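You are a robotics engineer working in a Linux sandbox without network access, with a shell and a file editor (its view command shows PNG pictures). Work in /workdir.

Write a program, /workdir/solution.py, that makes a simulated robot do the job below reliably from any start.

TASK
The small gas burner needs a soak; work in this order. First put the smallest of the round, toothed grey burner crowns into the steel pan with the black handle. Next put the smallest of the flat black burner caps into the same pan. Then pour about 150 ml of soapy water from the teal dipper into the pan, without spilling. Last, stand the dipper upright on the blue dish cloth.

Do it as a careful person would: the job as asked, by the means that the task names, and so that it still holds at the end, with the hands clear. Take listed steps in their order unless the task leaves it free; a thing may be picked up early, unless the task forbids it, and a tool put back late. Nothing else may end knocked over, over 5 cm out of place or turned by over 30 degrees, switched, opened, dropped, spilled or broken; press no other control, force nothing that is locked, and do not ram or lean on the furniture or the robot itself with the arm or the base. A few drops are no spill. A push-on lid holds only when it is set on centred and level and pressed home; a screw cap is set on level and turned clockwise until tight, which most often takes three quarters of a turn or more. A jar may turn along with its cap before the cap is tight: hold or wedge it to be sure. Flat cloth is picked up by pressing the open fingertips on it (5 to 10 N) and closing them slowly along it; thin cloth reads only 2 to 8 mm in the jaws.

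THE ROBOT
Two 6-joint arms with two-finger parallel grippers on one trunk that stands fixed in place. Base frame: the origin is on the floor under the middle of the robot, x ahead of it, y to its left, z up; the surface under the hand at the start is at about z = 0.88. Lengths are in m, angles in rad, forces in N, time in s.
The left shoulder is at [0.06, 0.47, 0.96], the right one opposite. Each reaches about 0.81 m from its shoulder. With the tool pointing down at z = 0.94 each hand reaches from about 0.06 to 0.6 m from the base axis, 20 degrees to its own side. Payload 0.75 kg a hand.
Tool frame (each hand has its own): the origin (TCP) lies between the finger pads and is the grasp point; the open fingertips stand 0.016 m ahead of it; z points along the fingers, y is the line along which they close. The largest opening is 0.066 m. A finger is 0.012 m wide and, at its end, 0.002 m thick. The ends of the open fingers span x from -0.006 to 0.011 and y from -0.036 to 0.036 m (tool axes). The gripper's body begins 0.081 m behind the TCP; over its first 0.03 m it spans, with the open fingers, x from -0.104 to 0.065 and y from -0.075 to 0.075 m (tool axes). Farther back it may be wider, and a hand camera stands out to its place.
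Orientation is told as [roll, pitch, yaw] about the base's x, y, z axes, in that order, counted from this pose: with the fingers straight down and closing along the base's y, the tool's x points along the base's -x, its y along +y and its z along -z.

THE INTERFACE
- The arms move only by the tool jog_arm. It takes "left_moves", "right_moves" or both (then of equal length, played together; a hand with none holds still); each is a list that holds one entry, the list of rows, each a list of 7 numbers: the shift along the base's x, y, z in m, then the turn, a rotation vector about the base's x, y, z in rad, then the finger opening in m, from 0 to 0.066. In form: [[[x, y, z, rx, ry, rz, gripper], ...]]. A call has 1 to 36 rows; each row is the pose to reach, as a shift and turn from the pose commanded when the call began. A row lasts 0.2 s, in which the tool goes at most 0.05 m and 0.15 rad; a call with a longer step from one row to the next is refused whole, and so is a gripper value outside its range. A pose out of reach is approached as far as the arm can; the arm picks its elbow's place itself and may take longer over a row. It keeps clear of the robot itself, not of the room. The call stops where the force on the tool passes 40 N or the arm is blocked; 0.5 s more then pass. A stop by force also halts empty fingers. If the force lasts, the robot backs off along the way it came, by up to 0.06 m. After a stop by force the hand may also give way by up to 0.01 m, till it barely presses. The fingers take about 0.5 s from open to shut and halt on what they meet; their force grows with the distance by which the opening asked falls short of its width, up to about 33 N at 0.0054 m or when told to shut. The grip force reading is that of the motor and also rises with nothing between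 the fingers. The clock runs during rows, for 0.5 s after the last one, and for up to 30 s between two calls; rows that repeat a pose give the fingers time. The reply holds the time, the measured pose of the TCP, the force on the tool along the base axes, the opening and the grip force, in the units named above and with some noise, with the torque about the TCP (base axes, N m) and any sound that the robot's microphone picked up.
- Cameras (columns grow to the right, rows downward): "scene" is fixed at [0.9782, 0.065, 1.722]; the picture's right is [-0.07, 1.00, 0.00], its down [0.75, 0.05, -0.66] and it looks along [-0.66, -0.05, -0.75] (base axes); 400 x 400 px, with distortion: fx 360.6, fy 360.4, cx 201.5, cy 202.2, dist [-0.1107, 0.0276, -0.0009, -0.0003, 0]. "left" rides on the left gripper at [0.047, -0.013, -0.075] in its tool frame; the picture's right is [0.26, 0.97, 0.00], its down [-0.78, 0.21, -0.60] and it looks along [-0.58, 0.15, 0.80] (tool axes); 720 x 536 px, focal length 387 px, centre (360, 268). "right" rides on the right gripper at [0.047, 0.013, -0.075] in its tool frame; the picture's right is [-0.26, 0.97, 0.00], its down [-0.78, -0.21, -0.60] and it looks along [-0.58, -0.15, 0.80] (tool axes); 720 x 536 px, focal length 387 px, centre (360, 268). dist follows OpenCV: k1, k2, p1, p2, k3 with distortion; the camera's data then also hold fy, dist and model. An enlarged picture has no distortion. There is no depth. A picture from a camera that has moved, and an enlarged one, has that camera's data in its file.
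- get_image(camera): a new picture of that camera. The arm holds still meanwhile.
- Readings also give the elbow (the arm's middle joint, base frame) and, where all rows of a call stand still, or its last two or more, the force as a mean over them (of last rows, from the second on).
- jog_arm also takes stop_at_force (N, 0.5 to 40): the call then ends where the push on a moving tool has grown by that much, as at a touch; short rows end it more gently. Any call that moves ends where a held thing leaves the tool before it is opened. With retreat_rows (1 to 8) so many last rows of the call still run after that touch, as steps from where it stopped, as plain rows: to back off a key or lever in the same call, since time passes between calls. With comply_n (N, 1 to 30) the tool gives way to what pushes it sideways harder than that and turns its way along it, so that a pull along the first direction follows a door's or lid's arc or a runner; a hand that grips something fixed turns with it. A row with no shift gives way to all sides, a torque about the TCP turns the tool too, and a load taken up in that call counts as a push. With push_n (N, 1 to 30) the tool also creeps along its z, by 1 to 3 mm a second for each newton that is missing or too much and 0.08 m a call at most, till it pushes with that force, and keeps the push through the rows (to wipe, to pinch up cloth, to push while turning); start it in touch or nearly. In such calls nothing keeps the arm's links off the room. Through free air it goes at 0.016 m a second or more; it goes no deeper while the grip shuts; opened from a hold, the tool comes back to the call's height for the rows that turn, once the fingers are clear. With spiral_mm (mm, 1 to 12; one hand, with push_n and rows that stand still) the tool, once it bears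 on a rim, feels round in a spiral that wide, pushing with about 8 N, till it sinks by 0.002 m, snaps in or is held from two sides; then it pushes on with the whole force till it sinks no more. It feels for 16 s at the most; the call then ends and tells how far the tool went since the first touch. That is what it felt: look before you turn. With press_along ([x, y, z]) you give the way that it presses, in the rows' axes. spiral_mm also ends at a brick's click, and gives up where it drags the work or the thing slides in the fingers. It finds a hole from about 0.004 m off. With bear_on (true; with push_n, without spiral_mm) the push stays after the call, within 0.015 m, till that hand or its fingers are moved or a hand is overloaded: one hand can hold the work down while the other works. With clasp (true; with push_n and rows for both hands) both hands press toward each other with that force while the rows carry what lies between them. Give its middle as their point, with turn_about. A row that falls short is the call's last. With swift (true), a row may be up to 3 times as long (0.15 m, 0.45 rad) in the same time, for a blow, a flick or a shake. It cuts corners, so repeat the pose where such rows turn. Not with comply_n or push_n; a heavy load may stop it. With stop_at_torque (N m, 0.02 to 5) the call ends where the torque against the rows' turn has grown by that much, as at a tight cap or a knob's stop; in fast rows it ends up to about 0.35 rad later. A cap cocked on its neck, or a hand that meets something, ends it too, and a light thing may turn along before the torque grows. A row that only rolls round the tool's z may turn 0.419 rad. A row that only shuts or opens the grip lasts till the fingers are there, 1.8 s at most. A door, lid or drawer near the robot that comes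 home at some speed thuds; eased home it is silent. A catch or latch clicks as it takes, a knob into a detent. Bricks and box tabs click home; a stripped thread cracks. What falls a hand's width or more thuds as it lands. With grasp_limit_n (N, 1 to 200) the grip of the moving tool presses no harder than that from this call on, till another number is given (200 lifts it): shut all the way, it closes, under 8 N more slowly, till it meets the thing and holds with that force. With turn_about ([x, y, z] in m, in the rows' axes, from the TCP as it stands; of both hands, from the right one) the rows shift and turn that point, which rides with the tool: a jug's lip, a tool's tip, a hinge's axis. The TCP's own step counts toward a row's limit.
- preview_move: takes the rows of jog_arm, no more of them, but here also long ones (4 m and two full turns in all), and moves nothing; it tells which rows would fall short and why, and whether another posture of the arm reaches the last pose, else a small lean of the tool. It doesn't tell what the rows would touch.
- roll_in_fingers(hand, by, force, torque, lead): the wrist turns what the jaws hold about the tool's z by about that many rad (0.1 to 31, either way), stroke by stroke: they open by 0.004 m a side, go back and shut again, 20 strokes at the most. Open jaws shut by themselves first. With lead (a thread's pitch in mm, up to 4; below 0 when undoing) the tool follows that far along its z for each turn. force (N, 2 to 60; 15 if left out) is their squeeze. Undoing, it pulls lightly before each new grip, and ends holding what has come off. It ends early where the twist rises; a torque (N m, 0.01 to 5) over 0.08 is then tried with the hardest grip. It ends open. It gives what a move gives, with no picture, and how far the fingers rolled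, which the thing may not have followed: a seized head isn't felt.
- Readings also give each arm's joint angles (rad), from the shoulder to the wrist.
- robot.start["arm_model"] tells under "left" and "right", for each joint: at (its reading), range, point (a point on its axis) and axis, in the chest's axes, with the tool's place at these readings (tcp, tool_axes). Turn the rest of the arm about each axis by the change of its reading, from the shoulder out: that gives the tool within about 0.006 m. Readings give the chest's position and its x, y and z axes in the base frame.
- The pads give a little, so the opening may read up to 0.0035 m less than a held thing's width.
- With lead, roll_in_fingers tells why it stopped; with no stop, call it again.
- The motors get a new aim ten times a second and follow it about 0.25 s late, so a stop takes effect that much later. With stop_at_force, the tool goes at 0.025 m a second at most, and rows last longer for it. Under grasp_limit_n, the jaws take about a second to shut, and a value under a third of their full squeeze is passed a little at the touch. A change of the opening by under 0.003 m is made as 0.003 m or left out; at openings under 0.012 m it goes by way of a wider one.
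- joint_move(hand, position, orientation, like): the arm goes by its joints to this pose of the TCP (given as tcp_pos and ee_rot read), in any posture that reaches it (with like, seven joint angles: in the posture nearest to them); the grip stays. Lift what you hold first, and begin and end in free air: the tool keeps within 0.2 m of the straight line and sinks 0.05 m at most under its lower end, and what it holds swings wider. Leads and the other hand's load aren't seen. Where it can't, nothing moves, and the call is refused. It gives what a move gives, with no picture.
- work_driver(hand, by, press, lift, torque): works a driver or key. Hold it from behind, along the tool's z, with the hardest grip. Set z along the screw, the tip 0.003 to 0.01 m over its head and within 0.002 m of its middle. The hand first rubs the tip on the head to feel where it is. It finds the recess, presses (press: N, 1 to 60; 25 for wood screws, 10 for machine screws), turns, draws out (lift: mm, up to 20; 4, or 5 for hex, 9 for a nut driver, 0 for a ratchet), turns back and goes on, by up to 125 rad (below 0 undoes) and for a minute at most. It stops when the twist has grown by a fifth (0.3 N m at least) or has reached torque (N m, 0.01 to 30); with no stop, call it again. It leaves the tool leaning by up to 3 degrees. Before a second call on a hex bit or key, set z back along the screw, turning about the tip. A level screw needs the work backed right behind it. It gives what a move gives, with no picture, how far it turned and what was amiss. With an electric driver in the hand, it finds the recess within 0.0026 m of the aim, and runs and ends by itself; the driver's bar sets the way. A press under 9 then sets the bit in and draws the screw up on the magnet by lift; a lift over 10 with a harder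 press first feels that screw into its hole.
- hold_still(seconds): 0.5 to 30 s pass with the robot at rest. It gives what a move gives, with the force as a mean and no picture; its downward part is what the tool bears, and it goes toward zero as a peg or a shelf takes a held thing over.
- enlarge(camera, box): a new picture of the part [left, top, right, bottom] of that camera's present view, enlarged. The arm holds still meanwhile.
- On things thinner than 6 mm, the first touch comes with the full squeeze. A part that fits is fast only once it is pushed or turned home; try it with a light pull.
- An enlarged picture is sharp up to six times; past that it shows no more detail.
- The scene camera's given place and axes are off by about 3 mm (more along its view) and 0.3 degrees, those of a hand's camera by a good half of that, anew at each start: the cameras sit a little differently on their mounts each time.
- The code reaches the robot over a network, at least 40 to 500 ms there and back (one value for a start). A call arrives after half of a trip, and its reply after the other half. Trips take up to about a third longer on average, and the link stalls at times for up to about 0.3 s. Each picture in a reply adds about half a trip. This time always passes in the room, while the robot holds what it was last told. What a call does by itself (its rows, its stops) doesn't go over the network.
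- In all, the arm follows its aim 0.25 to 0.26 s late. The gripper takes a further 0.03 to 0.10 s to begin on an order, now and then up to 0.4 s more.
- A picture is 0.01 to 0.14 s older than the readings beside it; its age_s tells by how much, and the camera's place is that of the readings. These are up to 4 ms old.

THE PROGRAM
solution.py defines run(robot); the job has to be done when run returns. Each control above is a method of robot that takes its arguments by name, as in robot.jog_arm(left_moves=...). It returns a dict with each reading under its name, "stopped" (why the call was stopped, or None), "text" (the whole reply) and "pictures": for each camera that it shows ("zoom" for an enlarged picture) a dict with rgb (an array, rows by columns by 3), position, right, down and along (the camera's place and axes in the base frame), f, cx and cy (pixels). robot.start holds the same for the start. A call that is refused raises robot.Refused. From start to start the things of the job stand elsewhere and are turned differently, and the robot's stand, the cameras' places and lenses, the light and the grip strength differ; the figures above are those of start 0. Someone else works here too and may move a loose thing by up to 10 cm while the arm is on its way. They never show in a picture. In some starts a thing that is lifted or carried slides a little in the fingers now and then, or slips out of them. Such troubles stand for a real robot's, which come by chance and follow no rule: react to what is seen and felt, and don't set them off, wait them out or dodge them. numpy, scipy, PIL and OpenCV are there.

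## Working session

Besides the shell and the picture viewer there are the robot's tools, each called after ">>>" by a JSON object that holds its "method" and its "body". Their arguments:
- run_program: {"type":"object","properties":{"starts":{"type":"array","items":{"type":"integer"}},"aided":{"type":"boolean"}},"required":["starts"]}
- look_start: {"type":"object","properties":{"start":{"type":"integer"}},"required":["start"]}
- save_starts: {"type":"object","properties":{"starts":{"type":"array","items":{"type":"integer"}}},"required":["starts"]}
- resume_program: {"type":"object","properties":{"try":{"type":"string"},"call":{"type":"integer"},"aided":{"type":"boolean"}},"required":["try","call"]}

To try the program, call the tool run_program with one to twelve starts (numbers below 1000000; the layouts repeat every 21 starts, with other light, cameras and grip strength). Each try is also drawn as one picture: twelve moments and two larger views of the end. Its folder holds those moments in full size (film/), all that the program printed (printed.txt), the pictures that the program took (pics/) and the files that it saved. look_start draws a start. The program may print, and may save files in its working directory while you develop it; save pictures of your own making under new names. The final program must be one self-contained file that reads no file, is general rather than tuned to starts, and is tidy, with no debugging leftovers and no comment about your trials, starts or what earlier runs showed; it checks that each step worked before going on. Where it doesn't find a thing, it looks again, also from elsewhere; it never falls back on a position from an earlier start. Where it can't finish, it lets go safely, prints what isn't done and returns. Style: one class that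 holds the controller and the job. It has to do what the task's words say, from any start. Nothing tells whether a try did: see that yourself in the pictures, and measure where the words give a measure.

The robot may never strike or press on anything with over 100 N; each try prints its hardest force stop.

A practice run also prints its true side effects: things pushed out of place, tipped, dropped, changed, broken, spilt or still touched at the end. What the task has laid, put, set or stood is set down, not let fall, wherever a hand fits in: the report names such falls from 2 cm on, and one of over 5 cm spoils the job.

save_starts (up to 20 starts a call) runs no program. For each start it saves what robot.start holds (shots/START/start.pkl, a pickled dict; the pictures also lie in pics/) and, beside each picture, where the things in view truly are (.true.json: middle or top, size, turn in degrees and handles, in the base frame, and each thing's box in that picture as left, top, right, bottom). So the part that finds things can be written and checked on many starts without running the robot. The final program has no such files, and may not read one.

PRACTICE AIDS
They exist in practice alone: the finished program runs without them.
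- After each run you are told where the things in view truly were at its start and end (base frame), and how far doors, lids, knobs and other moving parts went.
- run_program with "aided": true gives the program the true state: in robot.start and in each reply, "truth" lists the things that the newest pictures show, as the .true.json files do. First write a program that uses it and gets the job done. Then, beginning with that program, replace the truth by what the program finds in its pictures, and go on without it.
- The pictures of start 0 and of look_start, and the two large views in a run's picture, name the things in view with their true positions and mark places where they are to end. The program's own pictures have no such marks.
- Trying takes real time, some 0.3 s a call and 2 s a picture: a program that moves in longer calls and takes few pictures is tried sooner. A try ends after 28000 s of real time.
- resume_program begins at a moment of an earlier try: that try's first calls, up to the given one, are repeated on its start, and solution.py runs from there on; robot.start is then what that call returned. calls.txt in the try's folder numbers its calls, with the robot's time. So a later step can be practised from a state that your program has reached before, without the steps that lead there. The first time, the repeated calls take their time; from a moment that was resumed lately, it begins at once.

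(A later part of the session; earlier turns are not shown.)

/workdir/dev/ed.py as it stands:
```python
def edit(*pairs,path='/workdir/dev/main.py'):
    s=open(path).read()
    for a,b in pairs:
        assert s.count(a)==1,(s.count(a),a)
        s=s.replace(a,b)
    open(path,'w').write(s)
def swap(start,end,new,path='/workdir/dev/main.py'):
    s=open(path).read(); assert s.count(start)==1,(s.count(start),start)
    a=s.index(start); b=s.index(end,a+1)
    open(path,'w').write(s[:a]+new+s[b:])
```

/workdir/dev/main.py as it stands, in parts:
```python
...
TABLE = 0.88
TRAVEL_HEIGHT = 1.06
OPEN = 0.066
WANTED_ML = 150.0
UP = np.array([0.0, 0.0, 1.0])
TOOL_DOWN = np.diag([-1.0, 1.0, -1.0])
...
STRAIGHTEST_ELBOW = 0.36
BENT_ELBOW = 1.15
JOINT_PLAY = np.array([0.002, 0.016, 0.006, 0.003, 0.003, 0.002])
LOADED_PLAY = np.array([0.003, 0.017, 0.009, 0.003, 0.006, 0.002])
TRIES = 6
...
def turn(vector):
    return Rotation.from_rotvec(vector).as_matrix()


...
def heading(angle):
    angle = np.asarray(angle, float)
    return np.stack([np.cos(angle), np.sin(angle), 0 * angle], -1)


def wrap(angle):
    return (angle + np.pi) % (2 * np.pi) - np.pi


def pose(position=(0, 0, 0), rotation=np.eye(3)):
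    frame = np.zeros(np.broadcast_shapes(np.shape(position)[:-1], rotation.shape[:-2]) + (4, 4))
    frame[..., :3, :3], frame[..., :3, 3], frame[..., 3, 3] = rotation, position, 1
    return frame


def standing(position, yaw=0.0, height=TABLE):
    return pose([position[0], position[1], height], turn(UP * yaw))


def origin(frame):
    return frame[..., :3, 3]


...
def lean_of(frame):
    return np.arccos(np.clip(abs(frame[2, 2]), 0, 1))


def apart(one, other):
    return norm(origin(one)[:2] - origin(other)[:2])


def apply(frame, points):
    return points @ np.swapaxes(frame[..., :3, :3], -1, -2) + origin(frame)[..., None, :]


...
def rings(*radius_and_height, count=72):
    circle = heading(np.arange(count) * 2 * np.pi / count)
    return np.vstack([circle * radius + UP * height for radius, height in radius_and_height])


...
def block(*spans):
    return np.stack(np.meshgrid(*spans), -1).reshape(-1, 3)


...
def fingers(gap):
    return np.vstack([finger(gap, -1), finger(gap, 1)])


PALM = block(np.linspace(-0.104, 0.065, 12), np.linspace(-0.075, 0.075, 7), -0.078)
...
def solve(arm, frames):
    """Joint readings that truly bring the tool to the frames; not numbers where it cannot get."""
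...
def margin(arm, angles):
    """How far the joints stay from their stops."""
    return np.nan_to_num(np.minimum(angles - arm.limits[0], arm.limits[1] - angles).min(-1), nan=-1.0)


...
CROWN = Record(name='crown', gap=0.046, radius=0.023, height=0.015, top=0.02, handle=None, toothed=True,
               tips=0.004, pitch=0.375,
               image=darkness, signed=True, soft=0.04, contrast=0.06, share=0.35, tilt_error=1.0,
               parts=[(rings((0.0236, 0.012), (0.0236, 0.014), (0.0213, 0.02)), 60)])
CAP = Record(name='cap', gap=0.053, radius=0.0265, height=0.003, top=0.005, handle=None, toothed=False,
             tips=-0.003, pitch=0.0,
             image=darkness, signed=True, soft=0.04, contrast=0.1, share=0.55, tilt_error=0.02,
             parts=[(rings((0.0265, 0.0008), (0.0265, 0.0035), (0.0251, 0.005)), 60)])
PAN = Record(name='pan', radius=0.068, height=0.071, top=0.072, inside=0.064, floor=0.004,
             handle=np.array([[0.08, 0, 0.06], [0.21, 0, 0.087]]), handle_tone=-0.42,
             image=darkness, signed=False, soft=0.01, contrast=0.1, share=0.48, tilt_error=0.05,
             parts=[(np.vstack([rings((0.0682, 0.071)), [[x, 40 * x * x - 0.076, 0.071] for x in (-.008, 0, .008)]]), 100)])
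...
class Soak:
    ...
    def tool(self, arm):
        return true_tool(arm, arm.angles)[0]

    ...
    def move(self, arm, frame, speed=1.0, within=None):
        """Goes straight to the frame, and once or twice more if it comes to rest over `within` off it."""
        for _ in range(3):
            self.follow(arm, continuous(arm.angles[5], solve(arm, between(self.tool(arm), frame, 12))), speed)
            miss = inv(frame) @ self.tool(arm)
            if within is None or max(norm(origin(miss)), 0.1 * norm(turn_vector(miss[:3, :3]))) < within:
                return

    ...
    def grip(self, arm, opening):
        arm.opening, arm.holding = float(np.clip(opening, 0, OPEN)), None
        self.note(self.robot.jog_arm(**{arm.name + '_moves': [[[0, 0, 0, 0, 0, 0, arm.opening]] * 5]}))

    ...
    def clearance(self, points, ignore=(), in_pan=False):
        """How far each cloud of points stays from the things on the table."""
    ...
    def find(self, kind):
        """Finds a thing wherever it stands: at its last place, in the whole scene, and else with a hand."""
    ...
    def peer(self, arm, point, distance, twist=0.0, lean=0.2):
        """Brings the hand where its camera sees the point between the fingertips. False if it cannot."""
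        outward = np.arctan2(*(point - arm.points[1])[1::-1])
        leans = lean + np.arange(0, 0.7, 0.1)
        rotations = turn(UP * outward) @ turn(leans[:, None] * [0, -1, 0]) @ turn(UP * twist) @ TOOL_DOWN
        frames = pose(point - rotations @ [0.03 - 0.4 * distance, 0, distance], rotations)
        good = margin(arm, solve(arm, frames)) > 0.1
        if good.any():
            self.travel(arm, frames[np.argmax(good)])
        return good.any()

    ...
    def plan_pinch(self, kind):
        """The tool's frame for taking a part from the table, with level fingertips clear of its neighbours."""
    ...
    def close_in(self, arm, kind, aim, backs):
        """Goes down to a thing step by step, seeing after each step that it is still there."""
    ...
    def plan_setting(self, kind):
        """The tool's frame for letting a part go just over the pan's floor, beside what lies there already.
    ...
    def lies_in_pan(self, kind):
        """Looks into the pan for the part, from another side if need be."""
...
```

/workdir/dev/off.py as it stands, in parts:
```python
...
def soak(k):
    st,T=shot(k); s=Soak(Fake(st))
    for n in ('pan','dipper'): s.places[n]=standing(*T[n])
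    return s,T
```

```bash
cd /workdir; sed -n 760,1100p dev/main.py
```

```text
        self.grip(arm, OPEN)
        self.find(kind)
        pinch = self.plan_pinch(kind)

        def aim(place, back=0.0):
            return pose(origin(place) + UP * back) @ pinch

        self.close_in(arm, kind, aim, (0.11, 0.06, kind.top + 0.012 - kind.tips))
        place = self.places[kind.name]
        self.move(arm, aim(place, kind.top + 0.008 - kind.tips), 0.3, 0.0012)
        with suppress(RuntimeError):
            self.move(arm, aim(place), 0.3)
            if self.tool(arm)[2, 3] - aim(place)[2, 3] > 0.002 - min(kind.tips, 0):
                self.move(arm, aim(place), 0.3)
        self.grasp(arm, kind, standing(origin(self.tool(arm) @ inv(pinch))))
        self.move(arm, pose(UP * 0.09) @ self.tool(arm), 0.6)

    def plan_setting(self, kind):
        """The tool's frame for letting a part go just over the pan's floor, beside what lies there already.
        The hand leans so that its fingers, which widen upward, stay clear of the rim and its camera looks in."""
        arm, pan = self.right, origin(self.places['pan']) * [1, 1, 0]
        aside = np.arctan2(*(pan - arm.points[1])[1::-1]) + np.pi / 2
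        other = self.places.get('crown') if kind is CAP else None
        directions = aside + (np.array([0, np.pi]) if other is None else np.arange(12) * np.pi / 6)
        spots = np.vstack([heading(directions) * radius for radius in (0.012, 0.02, 0.026, 0.032)])
        worth = norm(spots, axis=1) if other is None else np.minimum(norm((pan + spots - origin(other))[:, :2], axis=1), 0.057)
        tilts = block(np.arange(-1, 2) * 0.08, np.arange(6) * 0.08, 0) if kind is CAP else block(0, (-0.08, 0, 0.08), 0)
        level = turn(-UP * yaw_of(inv(self.hold) @ pose(rotation=TOOL_DOWN))) @ self.hold[:3, :3].T
        spins = turn((aside + np.arange(24)[:, None] * np.pi / 12) * UP)
        rotations = (spins @ turn(tilts)[:, None] @ level).reshape(-1, 3, 3)
        part = rings((kind.radius, kind.top - 0.008 * (kind is CROWN)), (0.01, 0), count=12)
        inside = np.vstack([fingers(arm.gap + 0.006), apply(self.hold, part)])
        turned = pose(-rotations @ origin(self.hold) * [1, 1, 0], rotations)
        turned[:, 2, 3] = TABLE + PAN.floor + 0.004 - apply(turned, inside)[..., 2].min(1)
        frames = pose(pan + spots)[:, None] @ turned
        room = np.array([np.minimum(self.clearance(apply(row, inside), ['crown', 'cap'], in_pan=True),
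                                    self.clearance(apply(row, PALM), ['crown', 'cap'])) for row in frames])
        downward = np.minimum(-(rotations @ arm.mount[:3, 2])[:, 2], 0.92)
        score = worth[:, None] + 2.5 * np.minimum(room, 0.005) + 0.05 * downward - 0.008 * np.repeat(norm(tilts, axis=1), 24)
        for batch in np.array_split(np.argsort(-score.ravel())[:4000], 20):
            ends = frames.reshape(-1, 4, 4)[batch]
            reach = np.minimum(margin(arm, solve(arm, ends)), margin(arm, solve(arm, pose(UP * 0.12) @ ends)))
            if reach.max() > 0.08:
                return pose(-pan - UP * TABLE) @ ends[np.argmax(reach > 0.08)]
        raise RuntimeError('the hand cannot get into the pan')

    def set_in_pan(self, kind):
        """Carries the part into the pan and lets it go there."""
        arm = self.right
        self.find(PAN)
        setting = self.plan_setting(kind)

        def aim(place, back=0.0):
            return pose(origin(place) + UP * back) @ setting

        self.close_in(arm, PAN, aim, (0.12, 0.09))
        pan = self.places['pan']
        self.move(arm, aim(pan, 0.03), 0.4, 0.002)
        self.move(arm, aim(pan), 0.3, 0.003)
        if self.tool(arm)[2, 3] - aim(pan)[2, 3] > 0.018:
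            raise RuntimeError(f'the {kind.name} does not get down into the pan')
        self.grip(arm, arm.gap + 0.006)
        self.move(arm, aim(pan, 0.1), 0.4)

    def lies_in_pan(self, kind):
        """Looks into the pan for the part, from another side if need be."""
        arm = self.right
        self.grip(arm, OPEN)
        for twist in (0.0, 1.2, -1.2):
            if self.peer(arm, origin(self.places['pan']), 0.2, twist, 0.15):
                self.sight(arm, PAN)
                spread = (0.01, 0.01, 0.008, 0.15, 0.15, 0.05)
                frame = self.spot(self.hand_view(arm), kind, origin(self.places['pan']), 0.045, spread, height=TABLE + PAN.floor)
                if frame is not None:
                    self.places[kind.name] = frame
                    return True
        return False

    def put_in_pan(self, kind):
        if self.right.holding is not kind:
            if kind.name not in self.places and self.lies_in_pan(kind):
                return
            self.pick(kind)
        self.set_in_pan(kind)
        if not self.lies_in_pan(kind):
            raise RuntimeError(f'the {kind.name} is not to be seen in the pan')

    # -------------------------------------------------------------- the dipper

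    def take_dipper(self):
        """Takes the dipper by its handle and lifts it just off the table."""
        arm = self.left

        def aim(place, back):
            return self.before(arm, place @ HANDLE_GRIP, back)

        self.park(self.right)
        self.grip(arm, OPEN)
        self.find(PAN)
        self.find(DIPPER)
        if len(arm.sights) < 3:
            self.learn_arm(arm, DIPPER, 0.17)
        self.close_in(arm, DIPPER, aim, (0.13, 0.085))
        place = self.places['dipper']
        for back in (0.045, 0.0):
            self.move(arm, aim(place, back), 0.4, 0.002)
            if self.look_for(DIPPER, origin(place), 0.12) and apart(place, self.places['dipper']) > 0.012:
                raise RuntimeError('the dipper is not where it was')
        self.grasp(arm, DIPPER, self.places['dipper'])
        self.watch_dipper()
        inward = heading(np.arctan2(*(arm.points[1] - origin(self.tool(arm)))[1::-1]))
        lifted = pose(UP * 0.028 + np.arange(4)[:, None] * 0.015 * inward) @ self.tool(arm)
        self.move(arm, lifted[np.argmax(np.minimum(margin(arm, solve(arm, lifted)), 0.08))], 0.15, 0.006)
        self.hold = self.hold @ pose(GRIPPED, turn([0, -0.06, 0])) @ pose(-GRIPPED)
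        self.watch_dipper()

    def dipper(self):
        return self.tool(self.left) @ self.hold

    def watch_dipper(self):
        """Sees how the dipper hangs in the hand. Returns the picture, or None if it does not show that."""
        expected = self.dipper()
        view = self.zoom(apply(expected, np.array([[0.02, 0, 0.055]]))[0], 0.115)
        frame, share = fit(view, DIPPER, expected, (0.004, 0.004, 0.004, 0.06, 0.06, 0.04), 0.008, GRIPPED)
        if share < DIPPER.share:
            return None
        self.hold = inv(self.tool(self.left)) @ frame
        return view

    def room_for(self, frames):
        """The left arm's joint angles with the dipper at the frames, and how far it then stays from the pan."""
        arm, shape = self.left, frames.shape[:-2]
        angles = solve(arm, frames @ inv(self.hold)).reshape(*shape, 6)
        body = apply(frames, np.vstack([DIPPER_BODY, apply(inv(self.hold), np.vstack([fingers(0.02), PALM])[::3])]))
        return angles, self.clearance(body, ignore=['crown', 'cap'])

    def bring(self, frames, speed):
        arm = self.left
        self.follow(arm, continuous(arm.angles[5], solve(arm, frames @ inv(self.hold))), speed)

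    def steady(self, frame, within=0.003):
        """Brings the dipper itself to a frame near by, however it now hangs in the hand."""
        self.watch_dipper()
        self.move(self.left, frame @ inv(self.hold), 0.3, within)

    def carry(self, goal):
        """Takes the level dipper over the pan's height to the goal, by a way that the wrist can follow."""
        arm, now = self.left, self.dipper()
        start, share = np.r_[origin(now), yaw_of(now)], np.linspace(0, 1, 10)[1:, None]
        ways, detours = [], []
        for laps in (0, -np.sign(wrap(yaw_of(goal) - start[3]))):
            end = np.r_[origin(goal), start[3] + wrap(yaw_of(goal) - start[3]) + 2 * np.pi * laps]
            above = np.r_[end[:2], max(end[2], CARRY_HEIGHT), end[3]]
            for x, y, part in block((-0.1, -0.05, 0), (-0.06, 0, 0.06), (0, 0.15, 0.3)):
                stops = [start, np.r_[start[:2] + (x, y), max(start[2], CARRY_HEIGHT), start[3] + part * (end[3] - start[3])],
                         above, end]
                ways.append(np.vstack([a + share * (b - a) for a, b in zip(stops, stops[1:])]))
                detours.append(2 * np.hypot(x, y) + (0.1 + part) * abs(end[3] - start[3]) / 4)
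        ways = np.array(ways)
        frames = pose(ways[..., :3], turn(ways[..., 3].reshape(-1, 1) * UP).reshape(*ways.shape[:2], 3, 3))
        angles, room = self.room_for(frames)
        reach = margin(arm, continuous(arm.angles[5], angles))
        score = 10 * np.minimum(reach, 0.12) + 60 * np.minimum(room, 0.025) + np.minimum(np.nan_to_num(angles[..., 2]), 1)
        best = np.argmax(score.min(1) + score.mean(1) - detours)
        if reach[best].min() < -0.02 or room[best].min() < 0:
            raise RuntimeError('there is no way to carry the dipper')
        self.bring(frames[best], 0.6)

    def pouring(self, azimuth, tilts):
        """The dipper's frames with its foot just over the pan, tilted to its spout."""
        tilts = np.atleast_1d(tilts)
        heights = np.interp(tilts, (0, DRY_TILT), (CARRY_HEIGHT, TABLE + PAN.top + 0.012))
        feet = origin(self.places['pan']) * [1, 1, 0] - FOOT_BEHIND * heading(azimuth) + heights[:, None] * UP
        return pose(feet, turn(UP * (azimuth + np.pi / 2)) @ turn(tilts[:, None] * [1, 0, 0])) @ pose(-DIPPER_FOOT)

    def plan_pour(self):
        """The direction to pour in: free of the pan's handle, easy on the arm and open to the scene camera."""
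        azimuths = np.radians(np.arange(-40, 111, 10))
        angles, room = self.room_for(np.array([self.pouring(azimuth, np.arange(7) * 0.11) for azimuth in azimuths]))
        camera = np.arctan2(*(origin(self.scene.frame) - origin(self.places['pan']))[1::-1])
        score = 10 * np.minimum(margin(self.left, angles), 0.2) + 200 * np.minimum(room, 0.008)
        score = (score + 3 * np.minimum(np.nan_to_num(angles[..., 2]), 1.35)).min(1)
        score += 1.5 * np.minimum(np.abs(wrap(azimuths + np.pi / 2 - camera)), 1.0) - 0.1 * np.abs(azimuths - 0.4)
        return azimuths[np.argmax(score)]

    def hover(self, azimuth):
        """Holds the dipper level over the pan, and sees that the pan is still there."""
        level = self.pouring(azimuth, 0)[0]
        if apart(self.dipper(), level) > 0.02:
            self.carry(level)
        self.steady(level)
        if not self.stays(PAN, 0.005):
            raise RuntimeError('the pan is not where it was')

    def gauge(self):
        """Millilitres in the level dipper, read from the water's edge on its far wall."""
        for _ in range(3):
            self.wait(2.0)
            view = self.watch_dipper()
            if view is not None:
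                line = water_line(view, self.dipper())
                if np.isfinite(line).sum() >= 12:
                    return water_below(0, UP * np.nanpercentile(line, 30))
        raise RuntimeError('the water in the dipper is not to be seen')

    def tilt_for(self, kept):
        """The tilt at which so many millilitres stay in the dipper."""
        tilts = np.linspace(1.3, 0.05, 126)
        return np.interp(kept - self.held_back, [water_below(tilt, DIPPER_LIP) for tilt in tilts], tilts)

    def tip(self, azimuth, dry, tilt):
        """Tips the dipper to the tilt, slowly from where it is still `dry`, lets it run off and rights it."""
        self.bring(self.pouring(azimuth, np.linspace(0, dry, 8)), 0.5)
        self.steady(self.pouring(azimuth, dry)[0])
        if not self.stays(PAN, 0.005):
            raise RuntimeError('the pan is not where it was')
        self.bring(self.pouring(azimuth, np.linspace(dry, tilt, 8)), 0.1)
        self.wait(6.0)
        self.watch_dipper()
        self.tipped = np.arcsin(self.dipper()[2, 1])
        self.bring(self.pouring(azimuth, np.linspace(tilt, dry, 8)), 0.5)
        self.wait(2.0)
        self.bring(self.pouring(azimuth, np.linspace(dry, 0, 8)), 0.5)

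    def pour(self):
        """Pours a little less than is wanted, measures what has left the dipper and makes up the rest."""
        if not self.left.holding:
            self.take_dipper()
        else:
            self.find(PAN)
        azimuth = self.plan_pour()
        for _ in range(TRIES):
            self.hover(azimuth)
            water = self.gauge()
            self.full = self.full or water
            self.poured = self.full - water
            if self.poured > WANTED_ML - 12:
                return
            if self.tipped:
                self.held_back = np.clip(water - water_below(self.tipped, DIPPER_LIP), HELD_BACK - 50, HELD_BACK + 50)
            tilt = self.tilt_for(self.full - WANTED_ML + (0 if self.tipped else 10))
            self.tip(azimuth, max(self.tilt_for(water) - 0.08, DRY_TILT), tilt)
        raise RuntimeError('the water does not run as it should')

    def plan_standing(self, place):
        """The dipper's frame at the place, turned so that the arm reaches it well and clear of the pan."""
        yaws = np.radians(np.arange(60, 241, 10))
        frames = pose(place, turn(yaws[:, None] * UP))[:, None] @ pose(np.array([0, 0.05, 0.12])[:, None] * UP)
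        angles, room = self.room_for(frames)
        score = 2 * np.minimum(margin(self.left, angles), 0.6).min(1) + 60 * np.minimum(room, 0.03).min(1)
        return frames[np.argmax(score - 0.3 * np.abs(yaws - 2.6)), 0]

    def set_down(self, goal):
        """Lowers the dipper from just over the goal till it stands, and lets it go."""
        arm = self.left
        for height in (0.02, 0.006):
            self.steady(pose(UP * height) @ goal, 0.004)
        for _ in range(2):
            self.watch_dipper()
            with suppress(RuntimeError):
                self.move(arm, pose(-UP * 0.005) @ goal @ inv(self.hold), 0.12)
            self.watch_dipper()
            if self.dipper()[2, 3] < TABLE + 0.005:
                break
        self.places['dipper'] = standing(origin(self.dipper()), yaw_of(self.dipper()))
        self.grip(arm, OPEN)
        self.withdraw(arm)

    def stand_dipper(self):
        if not self.left.holding:
            self.take_dipper()
        goal = self.plan_standing(self.find_cloth())
        self.carry(pose(UP * 0.05) @ goal)
        cloth = self.see_cloth()
        if cloth is None or norm(cloth - origin(goal)) > 0.025:
            raise RuntimeError('the cloth is not where it was')
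        self.set_down(goal)
        self.park(self.left)
        self.find(DIPPER)
        if norm(self.find_cloth() - origin(self.places['dipper'])) > 0.04:
            raise RuntimeError('the dipper does not stand on the cloth')

    # -------------------------------------------------------------- the job

    def survey(self):
        """Finds the things of the job and learns how the right arm's readings err."""
        self.find(DIPPER)
        self.range_scene()
        for kind in (DIPPER, PAN, CAP, CROWN):
            self.find(kind)
        self.learn_arm(self.right, CAP, 0.15)
        if self.peer(self.right, origin(self.places['pan']), 0.2, 0.0, 0.15):
            self.sight(self.right, PAN)

    def persist(self, step):
        """Does a step. Where it goes wrong, the hands draw back and it begins anew from what is then seen."""
        for tries_left in reversed(range(TRIES)):
            try:
                return step()
            except (RuntimeError, self.robot.Refused) as trouble:
                if not tries_left:
                    raise
                print(f'Trying again: {trouble}.')
            for arm in (self.left, self.right):
                with suppress(RuntimeError, self.robot.Refused):
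                    self.withdraw(arm)

    def let_go(self, arm):
        """Puts what the hand holds back where it was taken from, and takes the hand clear."""
        self.withdraw(arm)
        if arm.holding is DIPPER:
            self.carry(pose(UP * 0.04) @ arm.taken)
            self.set_down(arm.taken)
        elif arm.holding:
            self.travel(arm, pose(UP * 0.06) @ arm.taken @ inv(self.hold))
            self.move(arm, pose(UP * 0.002) @ arm.taken @ inv(self.hold), 0.3)
            self.grip(arm, OPEN)
            self.withdraw(arm)
        self.park(arm)

    def run(self):
        steps = [('find the things', self.survey),
                 ('put the crown into the pan', lambda: self.put_in_pan(CROWN)),
                 ('put the cap into the pan', lambda: self.put_in_pan(CAP)),
                 ('pour the water', self.pour),
                 ('stand the dipper on the cloth', self.stand_dipper)]
        try:
            while steps:
                self.persist(steps[0][1])
                del steps[0]
            print(f'Done; about {self.poured:.0f} ml were poured.')
        except (RuntimeError, self.robot.Refused) as trouble:
            for arm in (self.left, self.right):
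                with suppress(RuntimeError, self.robot.Refused):
                    self.persist(lambda: self.let_go(arm))
            print(f'Gave up, as {trouble}; {self.poured:.0f} ml were poured. Not done: {", ".join(name for name, _ in steps)}.')


def run(robot):
    Soak(robot).run()
```

```bash
cd /workdir; cat dev/t15.py dev/off.py dev/harness.py dev/ed.py dev/tr.sh
```

```text
from off import *
import time
for k in range(21):
    s,T=soak(k); a=s.right; out=[]; t0=time.time()
    for n in('crown','cap'):
        if n in T: s.places[n]=standing(T[n][0])
    for kind in (CROWN,CAP):
        if kind.name not in s.places: s.places[kind.name]=standing((.4,-.25))
        P=s.places[kind.name]; pin=s.plan_pinch(kind); tool=pose(origin(P))@pin; s.hold=inv(tool)@P; del s.places[kind.name]; a.gap=kind.gap
        st=s.plan_setting(kind); G=pose(origin(s.places['pan']))@st; obj=G@s.hold; s.places[kind.name]=standing(origin(obj))
        q=solve(a,np.array([G,pose(UP*.12)@G]))
        out.append(f"pitch {np.degrees(np.arcsin(tool[2,0])):.0f} set {((origin(obj)-origin(s.places['pan']))*1000).round()} lean {np.degrees(lean_of(G)):.0f} objtilt {np.degrees(lean_of(obj)):.0f} room {1000*s.clearance(apply(G,fingers(a.gap+.006)),['crown','cap'],True):.1f} {1000*s.clearance(apply(G,PALM),['crown','cap']):.0f} down {-(G@a.mount)[2,2]:.2f} q3 {q[:,2].min():.2f} m {margin(a,q).min():.2f}")
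    print(k,' | '.join(out),f'{time.time()-t0:.1f}')
from dbg import *
import main as M
from main import *
class Fake:
    def __init__(s,st): s.start=st
def soak(k):
    st,T=shot(k); s=Soak(Fake(st))
    for n in ('pan','dipper'): s.places[n]=standing(*T[n])
    return s,T


# ======== debug harness (practice only) ========
import pickle, time, traceback, functools
np.set_printoptions(precision=4, suppress=True, linewidth=200)
LOG=[]; TRUTH={}; OUT=[]
def say(*a): OUT.append(' '.join(str(x) for x in a))
def true_place(name):
    key={'pan':'milk pan','dipper':'water dipper','cap':'small burner cap','crown':'small burner crown','cloth':'dish cloth'}[name]
    t=TRUTH.get(key)
    if t is None: return np.full(3,np.nan)
    if name in('pan','dipper'):
        p=np.array(t['handles'][0])-{'pan':.16,'dipper':.135}[name]*heading(np.radians(t['yaw'])); p[2]=t['foot_top_z'][0]; return p
    return np.r_[t['centre'][:2],t.get('foot_top_z',[.88])[0]]
class Spy:
    def __init__(s,r):
        s.r=r; s.start=r.start; s.Refused=r.Refused; s.t=0; s.add('start',{},r.start)
    def add(s,n,k,o):
        for t in o.get('truth',[]): TRUTH[t['name']]=t
        s.t=o.get('time_s',s.t)
        o=dict(o); o['pictures']={c:{**p,'rgb':None,'jpg':cv2.imencode('.png' if c=='zoom' else '.jpg',p['rgb'],[cv2.IMWRITE_JPEG_QUALITY,95])[1]} for c,p in o.get('pictures',{}).items()}
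        LOG.append((n,k,o))
        x=[l for l in o.get('text','').split('\n') if not l.startswith(('left_','right_','time','chest','taken')) and 'joints allow' not in l and 'times;' not in l and l]
        if n!='start' and (x or o.get('stopped')): say('   >>',len(LOG)-1,o.get('stopped'),x)
    def __getattr__(s,n):
        def f(**k):
            o=getattr(s.r,n)(**k); s.add(n,k,o); return o
        return f
def brief(x):
    if isinstance(x,Record): return getattr(x,'name','view')
    if isinstance(x,np.ndarray) and x.shape==(4,4): return f'<{origin(x)} y{np.degrees(yaw_of(x)):.0f} l{np.degrees(lean_of(x)):.1f}>'
    if isinstance(x,np.ndarray): return str(x) if x.size<8 else '[..]'
    if isinstance(x,float): return f'{x:.4g}'
    if callable(x) or isinstance(x,list): return '.'
    return str(x)
DEPTH=[0]; STATE=[]
def trace(name,extra=None):
    if not hasattr(Soak,name): return
    f=getattr(Soak,name)
    @functools.wraps(f)
    def g(s,*a,**k):
        DEPTH[0]+=1; n0=len(LOG); c=time.process_time()
        try: r=f(s,*a,**k)
        except RuntimeError as e:
            say(' '*(DEPTH[0]-1)+f'[{n0}-{len(LOG)-1} t{s.robot.t:.0f}] {name}({", ".join(map(brief,a))}) !! {e}'); raise
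        finally: DEPTH[0]-=1
        say(' '*DEPTH[0]+f'[{n0}-{len(LOG)-1} t{s.robot.t:.0f} c{time.process_time()-c:.1f}] {name}({", ".join(map(brief,a))}) -> {brief(r)}',extra(s,r,*a) if extra else '')
        return r
    setattr(Soak,name,g)
def err(s,kind):
    return f'err {((origin(s.places[kind.name])-true_place(kind.name))*1000).round(1)} yaw {np.degrees(yaw_of(s.places[kind.name])):.1f}' if kind.name in s.places else ''
def moved(s,r,arm,frame,*a):
    t=s.tool(arm); return f'miss {((origin(t)-origin(frame))*1000).round(1)} {np.degrees(turn_vector(t[:3,:3]@frame[:3,:3].T)).round(1)} F {LOG[-1][2].get(arm.name+"_force")} m {margin(arm,arm.angles):.2f}'
trace('move',moved); trace('travel',moved)
trace('grip',lambda s,r,arm,*a:f'gap {arm.gap} F {LOG[-1][2].get(arm.name+"_force")} z {s.tool(arm)[2,3]:.4f}')
trace('look_for',lambda s,r,k,*a:err(s,k))
trace('sight',lambda s,r,arm,k,*a:err(s,k)+f' dq {np.degrees(arm.offsets).round(1)} T {(arm.shift*1000).round(1)} m {(arm.mount_shift*1000).round(1)}')
trace('lies_in_pan',lambda s,r,k:err(s,k)+f' true rel {((true_place(k.name)-true_place("pan"))*1000).round(1)} tilt {TRUTH.get("small burner "+k.name,{}).get("tilt")} pan {true_place("pan")}')
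def held(s,*a):
    t=TRUTH.get('water dipper',{}); d=s.dipper(); H=apply(d,np.array([[.135,0,.082]]))[0]
    if 'handles' not in t: return f'D {brief(d)} gap {s.left.gap}'
    return f"D {brief(d)} tiltxy {np.degrees(np.arcsin(d[2,:2])).round(1)} true tilt {t.get('tilt')} yaw {t.get('yaw')} foot {t.get('foot_top_z')} low {apply(d,DIPPER_BODY)[:,2].min():.4f} dH {((H-t['handles'][0])*1000).round(1)} gap {s.left.gap}"
for n in ['watch_dipper','carry','bring']: trace(n,held)
for n in ['plan_pinch','plan_setting','pick','set_in_pan','take_dipper','pour','stand_dipper','set_down','plan_pour','plan_standing','find','survey','put_in_pan','hover']: trace(n)
trace('see_cloth',lambda s,r:f'true {true_place("cloth")}')
trace('tip',lambda s,*a:f'tipped {np.degrees(s.tipped):.2f}')
trace('gauge',lambda s,r:f'poured {(s.full or r)-r:.0f} held_back {r-water_below(s.tipped,DIPPER_LIP):.0f}')
trace('range_scene',lambda s,r:f'{s.scene_shift}')
JOGS=[]
_jog=Soak.jog
def jog(s,arm,path):
    b=(arm.angles.copy(),arm.asked.copy(),arm.slack.copy()); r=_jog(s,arm,path)
    JOGS.append((len(LOG)-1,arm.name,getattr(arm.holding,'name',None),*b,np.array(path),arm.angles.copy(),arm.asked.copy(),arm.slack.copy())); return r
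Soak.jog=jog
_fit=fit
def fit(view,kind,frame,*a):
    r=_fit(view,kind,frame,*a)
    say(' '*DEPTH[0]+f' . fit {kind.name} pic {len(LOG)-1} {brief(r[0])} share {r[1]:.2f}')
    STATE.append((len(LOG)-1,kind.name,view.frame.copy(),frame,r[0],r[1]))
    return r
def run(robot):
    spy=Spy(robot); s=None
    try:
        s=Soak(spy); (experiment if 'experiment' in globals() else Soak.run)(s)
    except Exception: say(traceback.format_exc()); print(traceback.format_exc()[-300:])
    finally:
        if s is not None and 'pan' in s.places and 'experiment' not in globals(): s.zoom(origin(s.places['pan'])+UP*.03,.09); STATE.append((len(LOG)-1,'end',s.scene_shift,s.places))
        open('trace.txt','w').write('\n'.join(OUT)+'\n')
        pickle.dump(LOG,open('log.pkl','wb')); pickle.dump(STATE,open('fits.pkl','wb')); pickle.dump(JOGS,open('jogs.pkl','wb'))
def edit(*pairs,path='/workdir/dev/main.py'):
    s=open(path).read()
    for a,b in pairs:
        assert s.count(a)==1,(s.count(a),a)
        s=s.replace(a,b)
    open(path,'w').write(s)
def swap(start,end,new,path='/workdir/dev/main.py'):
    s=open(path).read(); assert s.count(start)==1,(s.count(start),start)
    a=s.index(start); b=s.index(end,a+1)
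    open(path,'w').write(s[:a]+new+s[b:])
#!/bin/bash
# tr.sh run-dir [pattern]
grep -v -e ' fit ' -e 'stops so far: [0-9]*, the hardest at [0-9]* N.\]$' $1/trace.txt | sed 's/  */ /g' | grep -E "${2:-.}" | cut -c1-${3:-200}
```

```bash
cd /workdir/dev; cat > t16.py <<'E'
from off import *
s,T=soak(6); a=s.right
print(a.limits, a.points, a.axes, a.tool, a.mount)
for k in (6,0,12):
    s,T=soak(k); a=s.right; pan=origin(s.places['pan']); out=np.arctan2(*(pan-a.points[1])[1::-1]); print(k,pan,norm((pan-a.points[1])[:2]))
    for p in (0,0.2,0.375):
        row=[]
        for y in np.arange(-12,12)*np.pi/12:
            R=turn(UP*(out+y))@turn([0,p,0])@TOOL_DOWN
            f=pose(pan+UP*0.024-heading(out+y)*(0.012+0.055*p),R)
            q=solve(a,np.array([f,pose(UP*.11)@f]))
            row.append(f'{np.nanmin(q[:,2]):.1f}' if margin(a,q).min()>0.03 else ' - ')
        print(p,' '.join(row))
E
python3 t16.py 2>/dev/null
```

```text
[[-2.9643 -1.7251  0.36   -2.9643 -1.7426 -2.9643]
 [ 2.9643  1.1317  3.0167  2.9643  2.1091  2.9643]] [[ 0.0601 -0.4698  0.912 ]
 [ 0.0601 -0.4698  0.9601]
 [ 0.1384 -0.3344  1.2229]
 [ 0.2267 -0.1817  1.3171]
 [ 0.2709 -0.1053  1.3642]
 [ 0.2702 -0.1065  1.2595]] [[ 0.      0.      1.    ]
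 [-0.8656  0.5007  0.    ]
 [-0.8656  0.5007  0.    ]
 [ 0.4417  0.7636  0.471 ]
 [-0.8656  0.5007  0.    ]
 [-0.0066 -0.0113 -0.9999]] [[-1.     -0.0005 -0.0058  0.2697]
 [-0.0004  0.9999 -0.0113 -0.1076]
 [ 0.0058 -0.0113 -0.9999  1.1645]
 [ 0.      0.      0.      1.    ]] [[-0.2556 -0.7761 -0.5765  0.0465]
 [ 0.9668 -0.2046 -0.1531  0.0121]
 [ 0.0009 -0.5964  0.8027 -0.0752]
 [ 0.      0.      0.      1.    ]]
6 [0.44 0.04 0.88] 0.6357830211636671
0  -   -   -   -   -   -   -   -   -   -   -   -   -   -   -   -   -   -   -   -   -   -   -   - 
0.2  -   -   -   -   -   -   -   -   -   -   -   -   -   -   -   -   -   -   -   -   -   -   -   - 
0.375  -   -   -   -   -   -   -   -   -   -   -   -   -   -   -   -   -   -   -   -   -   -   -   - 
0 [0.417 0.    0.88 ] 0.5903515199689848
0  -   -   -   -   -   -   -   -   -   -   -   -   -   -   -   -   -   -   -   -   -   -   -   - 
0.2  -   -   -   -   -   -   -   -   -   -   -   -   -   -   -   -   -   -   -   -   -   -   -   - 
0.375  -  0.4  -   -   -   -   -   -   -   -   -   -   -   -   -   -   -   -   -   -   -   -   -  0.4
12 [ 0.4209 -0.0884  0.88  ] 0.5252355524395333
0  -  0.6 0.6 0.6 0.7 0.7 0.7 0.8 0.8 0.8 0.8 0.9 0.9 0.9 0.8 0.8 0.8 0.8 0.7 0.7 0.7 0.6 0.6 0.6
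0.2  -  0.9 0.9 0.9 0.8 0.8 0.8 0.7 0.7 0.6 0.6 0.6 0.5 0.6 0.6 0.6 0.7 0.7 0.8 0.8 0.8 0.9 0.9 0.9
0.375  -  1.1 1.1 1.0 1.0 0.9 0.8 0.7 0.5  -   -   -   -   -   -   -  0.5 0.7 0.8 0.9 1.0 1.0 1.1 1.1
```

```bash
cd /workdir/dev; grep -n "def plan_setting" -A48 main_v1.py | head -80; cat > t17.py <<'E'
from off import *
for k in range(21):
    s,T=soak(k); a=s.right; pan=origin(s.places['pan'])
    print(k,pan[:2].round(3),'R %.3f L %.3f'%(norm((pan-a.points[1])[:2]),norm((pan-s.left.points[1])[:2])),'yaw %.0f'%np.degrees(T['pan'][1]),[(n,np.round(T[n][0][:2],2),round(norm(T[n][0][:2]-a.points[1][:2]),2)) for n in('crown','cap') if n in T])
E
python3 t17.py
```

```text
724:    def plan_setting(self, kind):
725-        """The tool's frame for letting a part go just over the pan's floor, beside what lies there already.
726-        The hand leans so that its fingers, which widen upward, stay clear of the rim."""
727-        arm, pan = self.right, origin(self.places['pan'])
728-        aside = np.arctan2(*(pan - arm.points[1])[1::-1]) + np.pi / 2
729-        other = self.places.get('crown') if kind is CAP else None
730-        directions = aside + (np.array([0, np.pi]) if other is None else np.arange(12) * np.pi / 6)
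731-        spots = np.vstack([heading(directions) * radius for radius in (0, 0.012, 0.02, 0.026, 0.032)])
732-        worth = norm(spots, axis=1) if other is None else np.minimum(norm((pan + spots - origin(other))[:, :2], axis=1), 0.057)
733-        leans = np.array([[x, y, 0] for x in np.arange(-4, 5) * 0.09 for y in np.arange(-4, 5) * 0.09 if np.hypot(x, y) < 0.37])
734-        rotations = (turn(leans)[:, None] @ turn(np.arange(18)[:, None] * UP * np.pi / 9) @ TOOL_DOWN).reshape(-1, 3, 3)
735-        body = np.vstack([hand(2 * kind.radius + 0.006), apply(self.hold, rings((kind.radius, kind.top - 0.012 * (kind is CROWN)), (0.01, 0), count=12))])
736-        turned = pose(-rotations @ origin(self.hold) * [1, 1, 0], rotations)
737-        turned[:, 2, 3] = TABLE + PAN.floor + 0.004 - apply(turned, body)[..., 2].min(1)
738-        frames = np.array([pose(pan * [1, 1, 0] + spot) @ turned for spot in spots])
739-        room = np.array([self.clearance(apply(row, body), ignore=['crown', 'cap'], in_pan=True) for row in frames])
740-        score = worth[:, None] + 2.5 * np.minimum(room, 0.005) - 0.008 * np.repeat(norm(leans, axis=1), 18)
741-        order = np.argsort(-score.ravel())
742-        for batch in np.array_split(order[:6000], 20):
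743-            ends = frames.reshape(-1, 4, 4)[batch]
744-            reach = np.minimum(margin(arm, solve(arm, ends)), margin(arm, solve(arm, ends @ pose(-UP * 0.1))))
745-            if reach.max() > 0.06:
746-                return pose(-pan) @ ends[np.argmax(reach > 0.06)]
747-        raise RuntimeError('the hand cannot get into the pan')
748-
749-    def set_in_pan(self, kind):
750-        """Carries the part into the pan and lets it go there. False if it was lost on the way."""
751-        arm = self.right
752-        for _ in range(4):
753-            self.find(PAN)
754-            pan, setting = self.places['pan'], self.plan_setting(kind)
755-            goal = pose(origin(pan)) @ setting
756-            self.travel(arm, goal @ pose(-UP * 0.1))
757-            self.move(arm, goal @ pose(-UP * 0.085), 0.5, 0.002)
758-            if not self.still_holds(kind):
759-                return False
760-            if self.look_for(PAN, origin(pan), 0.12) and apart(pan, self.places['pan']) > 0.005:
761-                continue
762-            self.move(arm, goal @ pose(-UP * 0.03), 0.4, 0.002)
763-            self.move(arm, goal, 0.3, 0.003)
764-            self.grip(arm, 2 * kind.radius + 0.007)
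765-            arm.holding = None
766-            self.move(arm, goal @ pose(-UP * 0.1), 0.4)
767-            return True
768-        raise RuntimeError('the pan does not stay in place')
769-
770-    def lies_in_pan(self, kind):
771-        """Looks into the pan for the part, from another side if need be."""
772-        arm = self.right
0 [0.417 0.   ] R 0.590 L 0.590 yaw -171 [('crown', array([ 0.31, -0.32]), np.float64(0.3)), ('cap', array([ 0.34, -0.18]), np.float64(0.41))]
1 [ 0.44 -0.06] R 0.559 L 0.652 yaw 0 [('crown', array([ 0.34, -0.26]), np.float64(0.35)), ('cap', array([ 0.46, -0.2 ]), np.float64(0.49))]
2 [ 0.44 -0.06] R 0.559 L 0.652 yaw 0 [('crown', array([ 0.28, -0.22]), np.float64(0.33)), ('cap', array([ 0.44, -0.24]), np.float64(0.45))]
3 [ 0.44 -0.06] R 0.559 L 0.652 yaw 0 [('crown', array([ 0.26, -0.13]), np.float64(0.4)), ('cap', array([ 0.39, -0.27]), np.float64(0.39))]
4 [ 0.427 -0.034] R 0.569 L 0.623 yaw -170 [('crown', array([ 0.47, -0.21]), np.float64(0.49)), ('cap', array([ 0.4, -0.3]), np.float64(0.38))]
5 [ 0.44 -0.06] R 0.559 L 0.652 yaw 0 [('crown', array([ 0.28, -0.1 ]), np.float64(0.43)), ('cap', array([ 0.4, -0.3]), np.float64(0.38))]
6 [0.44 0.04] R 0.636 L 0.574 yaw 0 [('crown', array([ 0.34, -0.08]), np.float64(0.48)), ('cap', array([ 0.48, -0.23]), np.float64(0.48))]
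7 [ 0.44 -0.01] R 0.597 L 0.612 yaw 0 [('crown', array([ 0.27, -0.1 ]), np.float64(0.43)), ('cap', array([ 0.42, -0.24]), np.float64(0.43))]
8 [ 0.44 -0.06] R 0.559 L 0.652 yaw 0 [('crown', array([ 0.44, -0.2 ]), np.float64(0.47)), ('cap', array([ 0.49, -0.29]), np.float64(0.46))]
9 [ 0.44 -0.06] R 0.559 L 0.652 yaw 0 [('crown', array([ 0.31, -0.14]), np.float64(0.41)), ('cap', array([ 0.44, -0.2 ]), np.float64(0.47))]
10 [ 0.44 -0.06] R 0.559 L 0.652 yaw 0 [('crown', array([ 0.32, -0.12]), np.float64(0.43)), ('cap', array([ 0.33, -0.27]), np.float64(0.34))]
11 [ 0.44 -0.06] R 0.559 L 0.652 yaw 0 [('crown', array([ 0.36, -0.32]), np.float64(0.34)), ('cap', array([ 0.48, -0.35]), np.float64(0.44))]
12 [ 0.421 -0.088] R 0.525 L 0.665 yaw -151 [('crown', array([ 0.3 , -0.32]), np.float64(0.29)), ('cap', array([ 0.49, -0.33]), np.float64(0.45))]
13 [ 0.44 -0.06] R 0.559 L 0.652 yaw 0 [('crown', array([ 0.36, -0.27]), np.float64(0.36)), ('cap', array([ 0.46, -0.29]), np.float64(0.44))]
14 [ 0.44 -0.06] R 0.559 L 0.652 yaw 0 [('crown', array([ 0.27, -0.1 ]), np.float64(0.42)), ('cap', array([ 0.41, -0.26]), np.float64(0.41))]
15 [0.44 0.04] R 0.636 L 0.574 yaw 0 [('crown', array([ 0.31, -0.1 ]), np.float64(0.44)), ('cap', array([ 0.4 , -0.19]), np.float64(0.44))]
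16 [ 0.435 -0.002] R 0.600 L 0.602 yaw 170 [('crown', array([ 0.45, -0.21]), np.float64(0.47)), ('cap', array([ 0.37, -0.24]), np.float64(0.39))]
17 [ 0.44 -0.06] R 0.559 L 0.652 yaw 0 [('crown', array([ 0.39, -0.22]), np.float64(0.42)), ('cap', array([ 0.37, -0.3 ]), np.float64(0.36))]
18 [ 0.44 -0.01] R 0.597 L 0.612 yaw 0 [('crown', array([ 0.36, -0.24]), np.float64(0.38)), ('cap', array([ 0.44, -0.21]), np.float64(0.46))]
19 [ 0.44 -0.01] R 0.597 L 0.612 yaw 0 [('crown', array([ 0.38, -0.17]), np.float64(0.44)), ('cap', array([ 0.49, -0.16]), np.float64(0.53))]
20 [ 0.407 -0.081] R 0.521 L 0.652 yaw 3 [('crown', array([ 0.43, -0.32]), np.float64(0.4)), ('cap', array([ 0.4 , -0.22]), np.float64(0.42))]
```

```bash
cd /workdir; for r in 013_start6 008_start6 010_start27; do echo == $r; dev/tr.sh runs/$r 'plan_setting|lies_in|set_in_pan|plan_pinch' 220; done
```

```text
== 013_start6
== 008_start6
== 010_start27grep: runs/008_start6/trace.txt: No such file or directory
grep: runs/010_start27/trace.txt: No such file or directory
```

```bash
cd /workdir/dev; cat > fix7.py <<'E'
from ed import *
swap("    def plan_setting(self, kind):","    def lies_in_pan(self, kind):",'''    def plan_setting(self, kind):
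        """Where to let a part go in the pan: low, to one side and clear of what lies there. The hand leans, so that
        its widening fingers pass the rim and its camera looks in. Returns the way there: the tool's frame for
        a place of the pan and a height over the end."""
        arm, pan = self.right, origin(self.places['pan']) * [1, 1, 0]
        outward = bearing(arm.points[1], pan)
        spins, leans, _ = block(outward + np.arange(-11, 12) * np.pi / 12, np.arange(3, 10) * 0.075, 0).T
        rotations = turn((spins[:, None] + np.pi) * UP) @ turn(leans[:, None] * [0, 1, 0]) @ TOOL_DOWN
        part = apply(self.hold, rings((kind.radius, kind.rim), (0.01, 0), count=24))
        inside = np.vstack([fingers(arm.gap + LETTING_GO), part])
        turned = pose(-rotations @ origin(self.hold) * [1, 1, 0], rotations)
        turned[:, 2, 3] = TABLE + PAN.floor - apply(turned, inside)[..., 2].min(1)
        offsets, heights, _ = block(np.arange(4, 10) * 0.004, (0.004, 0.009, 0.014, 0.022), 0).T
        spots = offsets[:, None, None] * heading(spins) + heights[:, None, None] * UP
        frames = (pose(pan + spots) @ turned).reshape(-1, 4, 4)
        parts = frames @ self.hold
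        room = np.minimum(self.clearance(apply(frames, inside), in_pan=True), self.clearance(apply(frames, PALM)))
        stretch = norm(apply(frames @ inv(arm.tool), arm.points[4:5])[:, 0] - arm.points[1], axis=1)
        score = 3 * np.minimum(room, 0.002) - parts[:, 2, 3] + 0.03 * parts[:, 2, 2] - np.maximum(stretch - EASY_REACH, 0)
        if kind is CROWN:
            score += np.minimum(np.abs((origin(parts) - pan) @ heading(outward + np.pi / 2)), 0.03)

        def rise(height):
            return UP * height - 0.4 * max(height - 0.025, 0) * heading(outward)

        for batch in np.array_split(frames[np.argsort(-score)], 40):
            reach = np.min([margin(arm, solve(arm, pose(rise(height)) @ batch)) for height in (0, 0.03, 0.12)], axis=0)
            if reach.max() > 0.08:
                setting = pose(-pan - UP * TABLE) @ batch[np.argmax(reach > 0.08)]
                return lambda place, height=0.0: pose(origin(place) + rise(height)) @ setting
        raise RuntimeError('the hand cannot get into the pan')

    def set_in_pan(self, kind):
        """Carries the part into the pan and lets it go there."""
        arm = self.right
        self.find(PAN)
        aim = self.plan_setting(kind)
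        self.close_in(arm, PAN, aim, (0.12, 0.09))
        pan = self.places['pan']
        self.move(arm, aim(pan, 0.028), 0.4, 0.002)
        self.move(arm, aim(pan), 0.3, 0.003)
        if self.tool(arm)[2, 3] - aim(pan)[2, 3] > 0.018:
            raise RuntimeError(f'the {kind.name} does not get down into the pan')
        self.grip(arm, arm.gap + LETTING_GO)
        self.move(arm, aim(pan, 0.1), 0.4)

''')
edit(("def wrap(angle):",'''def bearing(start, end):
    return np.arctan2(end[1] - start[1], end[0] - start[0])


def wrap(angle):'''),
("OPEN = 0.066\n","OPEN = 0.066\nLETTING_GO = 0.006\n"),
("BENT_ELBOW = 1.15\n","BENT_ELBOW = 1.15\nEASY_REACH = 0.55\n"),
("tips=0.004, pitch=0.375,","rim=0.012, tips=0.005, pitch=0.375,"),
("tips=-0.003, pitch=0.0,","rim=0.001, tips=-0.003, pitch=0.0,"),
("outward = np.arctan2(*(point - arm.points[1])[1::-1])","outward = bearing(arm.points[1], point)"),
("heading(np.arctan2(*(arm.points[1] - origin(self.tool(arm)))[1::-1]))","heading(bearing(origin(self.tool(arm)), arm.points[1]))"),
("np.arctan2(*(origin(self.scene.frame) - origin(self.places['pan']))[1::-1])","bearing(origin(self.places['pan']), origin(self.scene.frame))"),
)
E
python3 fix7.py; cat > t15.py <<'E'
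from off import *
import time
for k in (0,1,4,6,7,12,15,16,19,20):
    s,T=soak(k); a=s.right; out=[]; t0=time.time()
    for n in('crown','cap'):
        if n in T: s.places[n]=standing(T[n][0])
    for kind in (CROWN,CAP):
        P=s.places[kind.name]; pin=s.plan_pinch(kind); tool=pose(origin(P))@pin; s.hold=inv(tool)@P; del s.places[kind.name]; a.gap=kind.gap
        aim=s.plan_setting(kind); G=aim(s.places['pan']); obj=G@s.hold; r=s.clearance(apply(G,fingers(a.gap+.006)),['crown','cap'],True)
        sep=apart(obj,s.places['crown']) if kind is CAP else 0
        s.places[kind.name]=standing(origin(obj),0,.884)
        q=solve(a,np.array([aim(s.places['pan'],h) for h in (0,.03,.09,.12)]))
        out.append(f"p{np.degrees(np.arcsin(tool[2,0])):.0f} at {((origin(obj)-origin(s.places['pan']))*1000).round()} L{np.degrees(lean_of(G)):.0f} tilt{np.degrees(lean_of(obj)):.0f} room {1000*r:.1f} {1000*s.clearance(apply(G,PALM),['crown','cap']):.0f} q3 {q[:,2].round(2)} m {margin(a,q).min():.2f} sep {1000*sep:.0f}")
    print(k,' | '.join(out),f'{time.time()-t0:.1f}')
E
python3 t15.py
```

```text
0 p21 at [ 4. 28.  9.] L26 tilt4 room 3.0 2 q3 [1.05 1.01 1.02 1.01] m 0.42 sep 0 | p0 at [ 3. 20. 29.] L26 tilt26 room 0.6 13 q3 [1.1  1.05 1.05 1.03] m 0.45 sep 8 0.6
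1 p21 at [31. -7.  9.] L26 tilt4 room 4.6 1 q3 [1.09 1.04 1.06 1.04] m 0.44 sep 0 | p-7 at [-1. 36. 20.] L21 tilt29 room 2.2 4 q3 [1.11 1.06 1.07 1.05] m 0.46 sep 54 0.6
4 p21 at [-3. 32.  9.] L26 tilt4 room 4.6 1 q3 [1.11 1.06 1.08 1.06] m 0.45 sep 0 | p0 at [ 7. 14. 33.] L17 tilt17 room 8.0 28 q3 [1.1  1.04 1.03 1.  ] m 0.11 sep 20 0.6
6 p21 at [25. 20. 21.] L39 tilt17 room -0.8 -0 q3 [1.07 1.02 1.05 1.05] m 0.21 sep 0 | p0 at [13. 10. 40.] L34 tilt34 room 1.4 16 q3 [1.05 1.   1.02 1.  ] m 0.18 sep 16 0.7
7 p21 at [23. 16.  9.] L26 tilt4 room 3.0 2 q3 [1.06 1.01 1.03 1.02] m 0.14 sep 0 | p0 at [20. 14. 29.] L26 tilt26 room 2.4 13 q3 [1.08 1.03 1.04 1.02] m 0.14 sep 4 0.6
12 p21 at [-17.  27.   8.] L21 tilt0 room 4.0 2 q3 [1.19 1.14 1.15 1.13] m 0.50 sep 0 | p0 at [ 17. -16.  13.] L13 tilt13 room 0.4 13 q3 [1.11 1.06 1.06 1.04] m 0.47 sep 56 0.5
15 p21 at [25. 20. 21.] L39 tilt17 room -0.8 -0 q3 [1.06 1.02 1.05 1.04] m 0.21 sep 0 | p0 at [ 6. 15. 40.] L34 tilt34 room 1.4 16 q3 [1.05 1.   1.01 1.  ] m 0.19 sep 20 0.6
16 p21 at [ 5. 32. 14.] L30 tilt9 room 2.8 1 q3 [1.06 1.01 1.03 1.01] m 0.42 sep 0 | p0 at [ 4. 24. 30.] L30 tilt30 room 1.0 7 q3 [1.1  1.05 1.06 1.05] m 0.45 sep 8 0.6
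19 p21 at [34. 13. 14.] L30 tilt9 room 4.5 1 q3 [1.05 1.01 1.03 1.01] m 0.41 sep 0 | p0 at [26. 10. 30.] L30 tilt30 room 2.8 7 q3 [1.1  1.05 1.06 1.04] m 0.45 sep 8 0.6
20 p21 at [ 24. -21.   8.] L21 tilt0 room 4.0 2 q3 [1.14 1.09 1.1  1.08] m 0.47 sep 0 | p-7 at [-21.  11.  16.] L13 tilt20 room 2.4 3 q3 [1.08 1.02 1.03 1.01] m 0.39 sep 56 0.5
```

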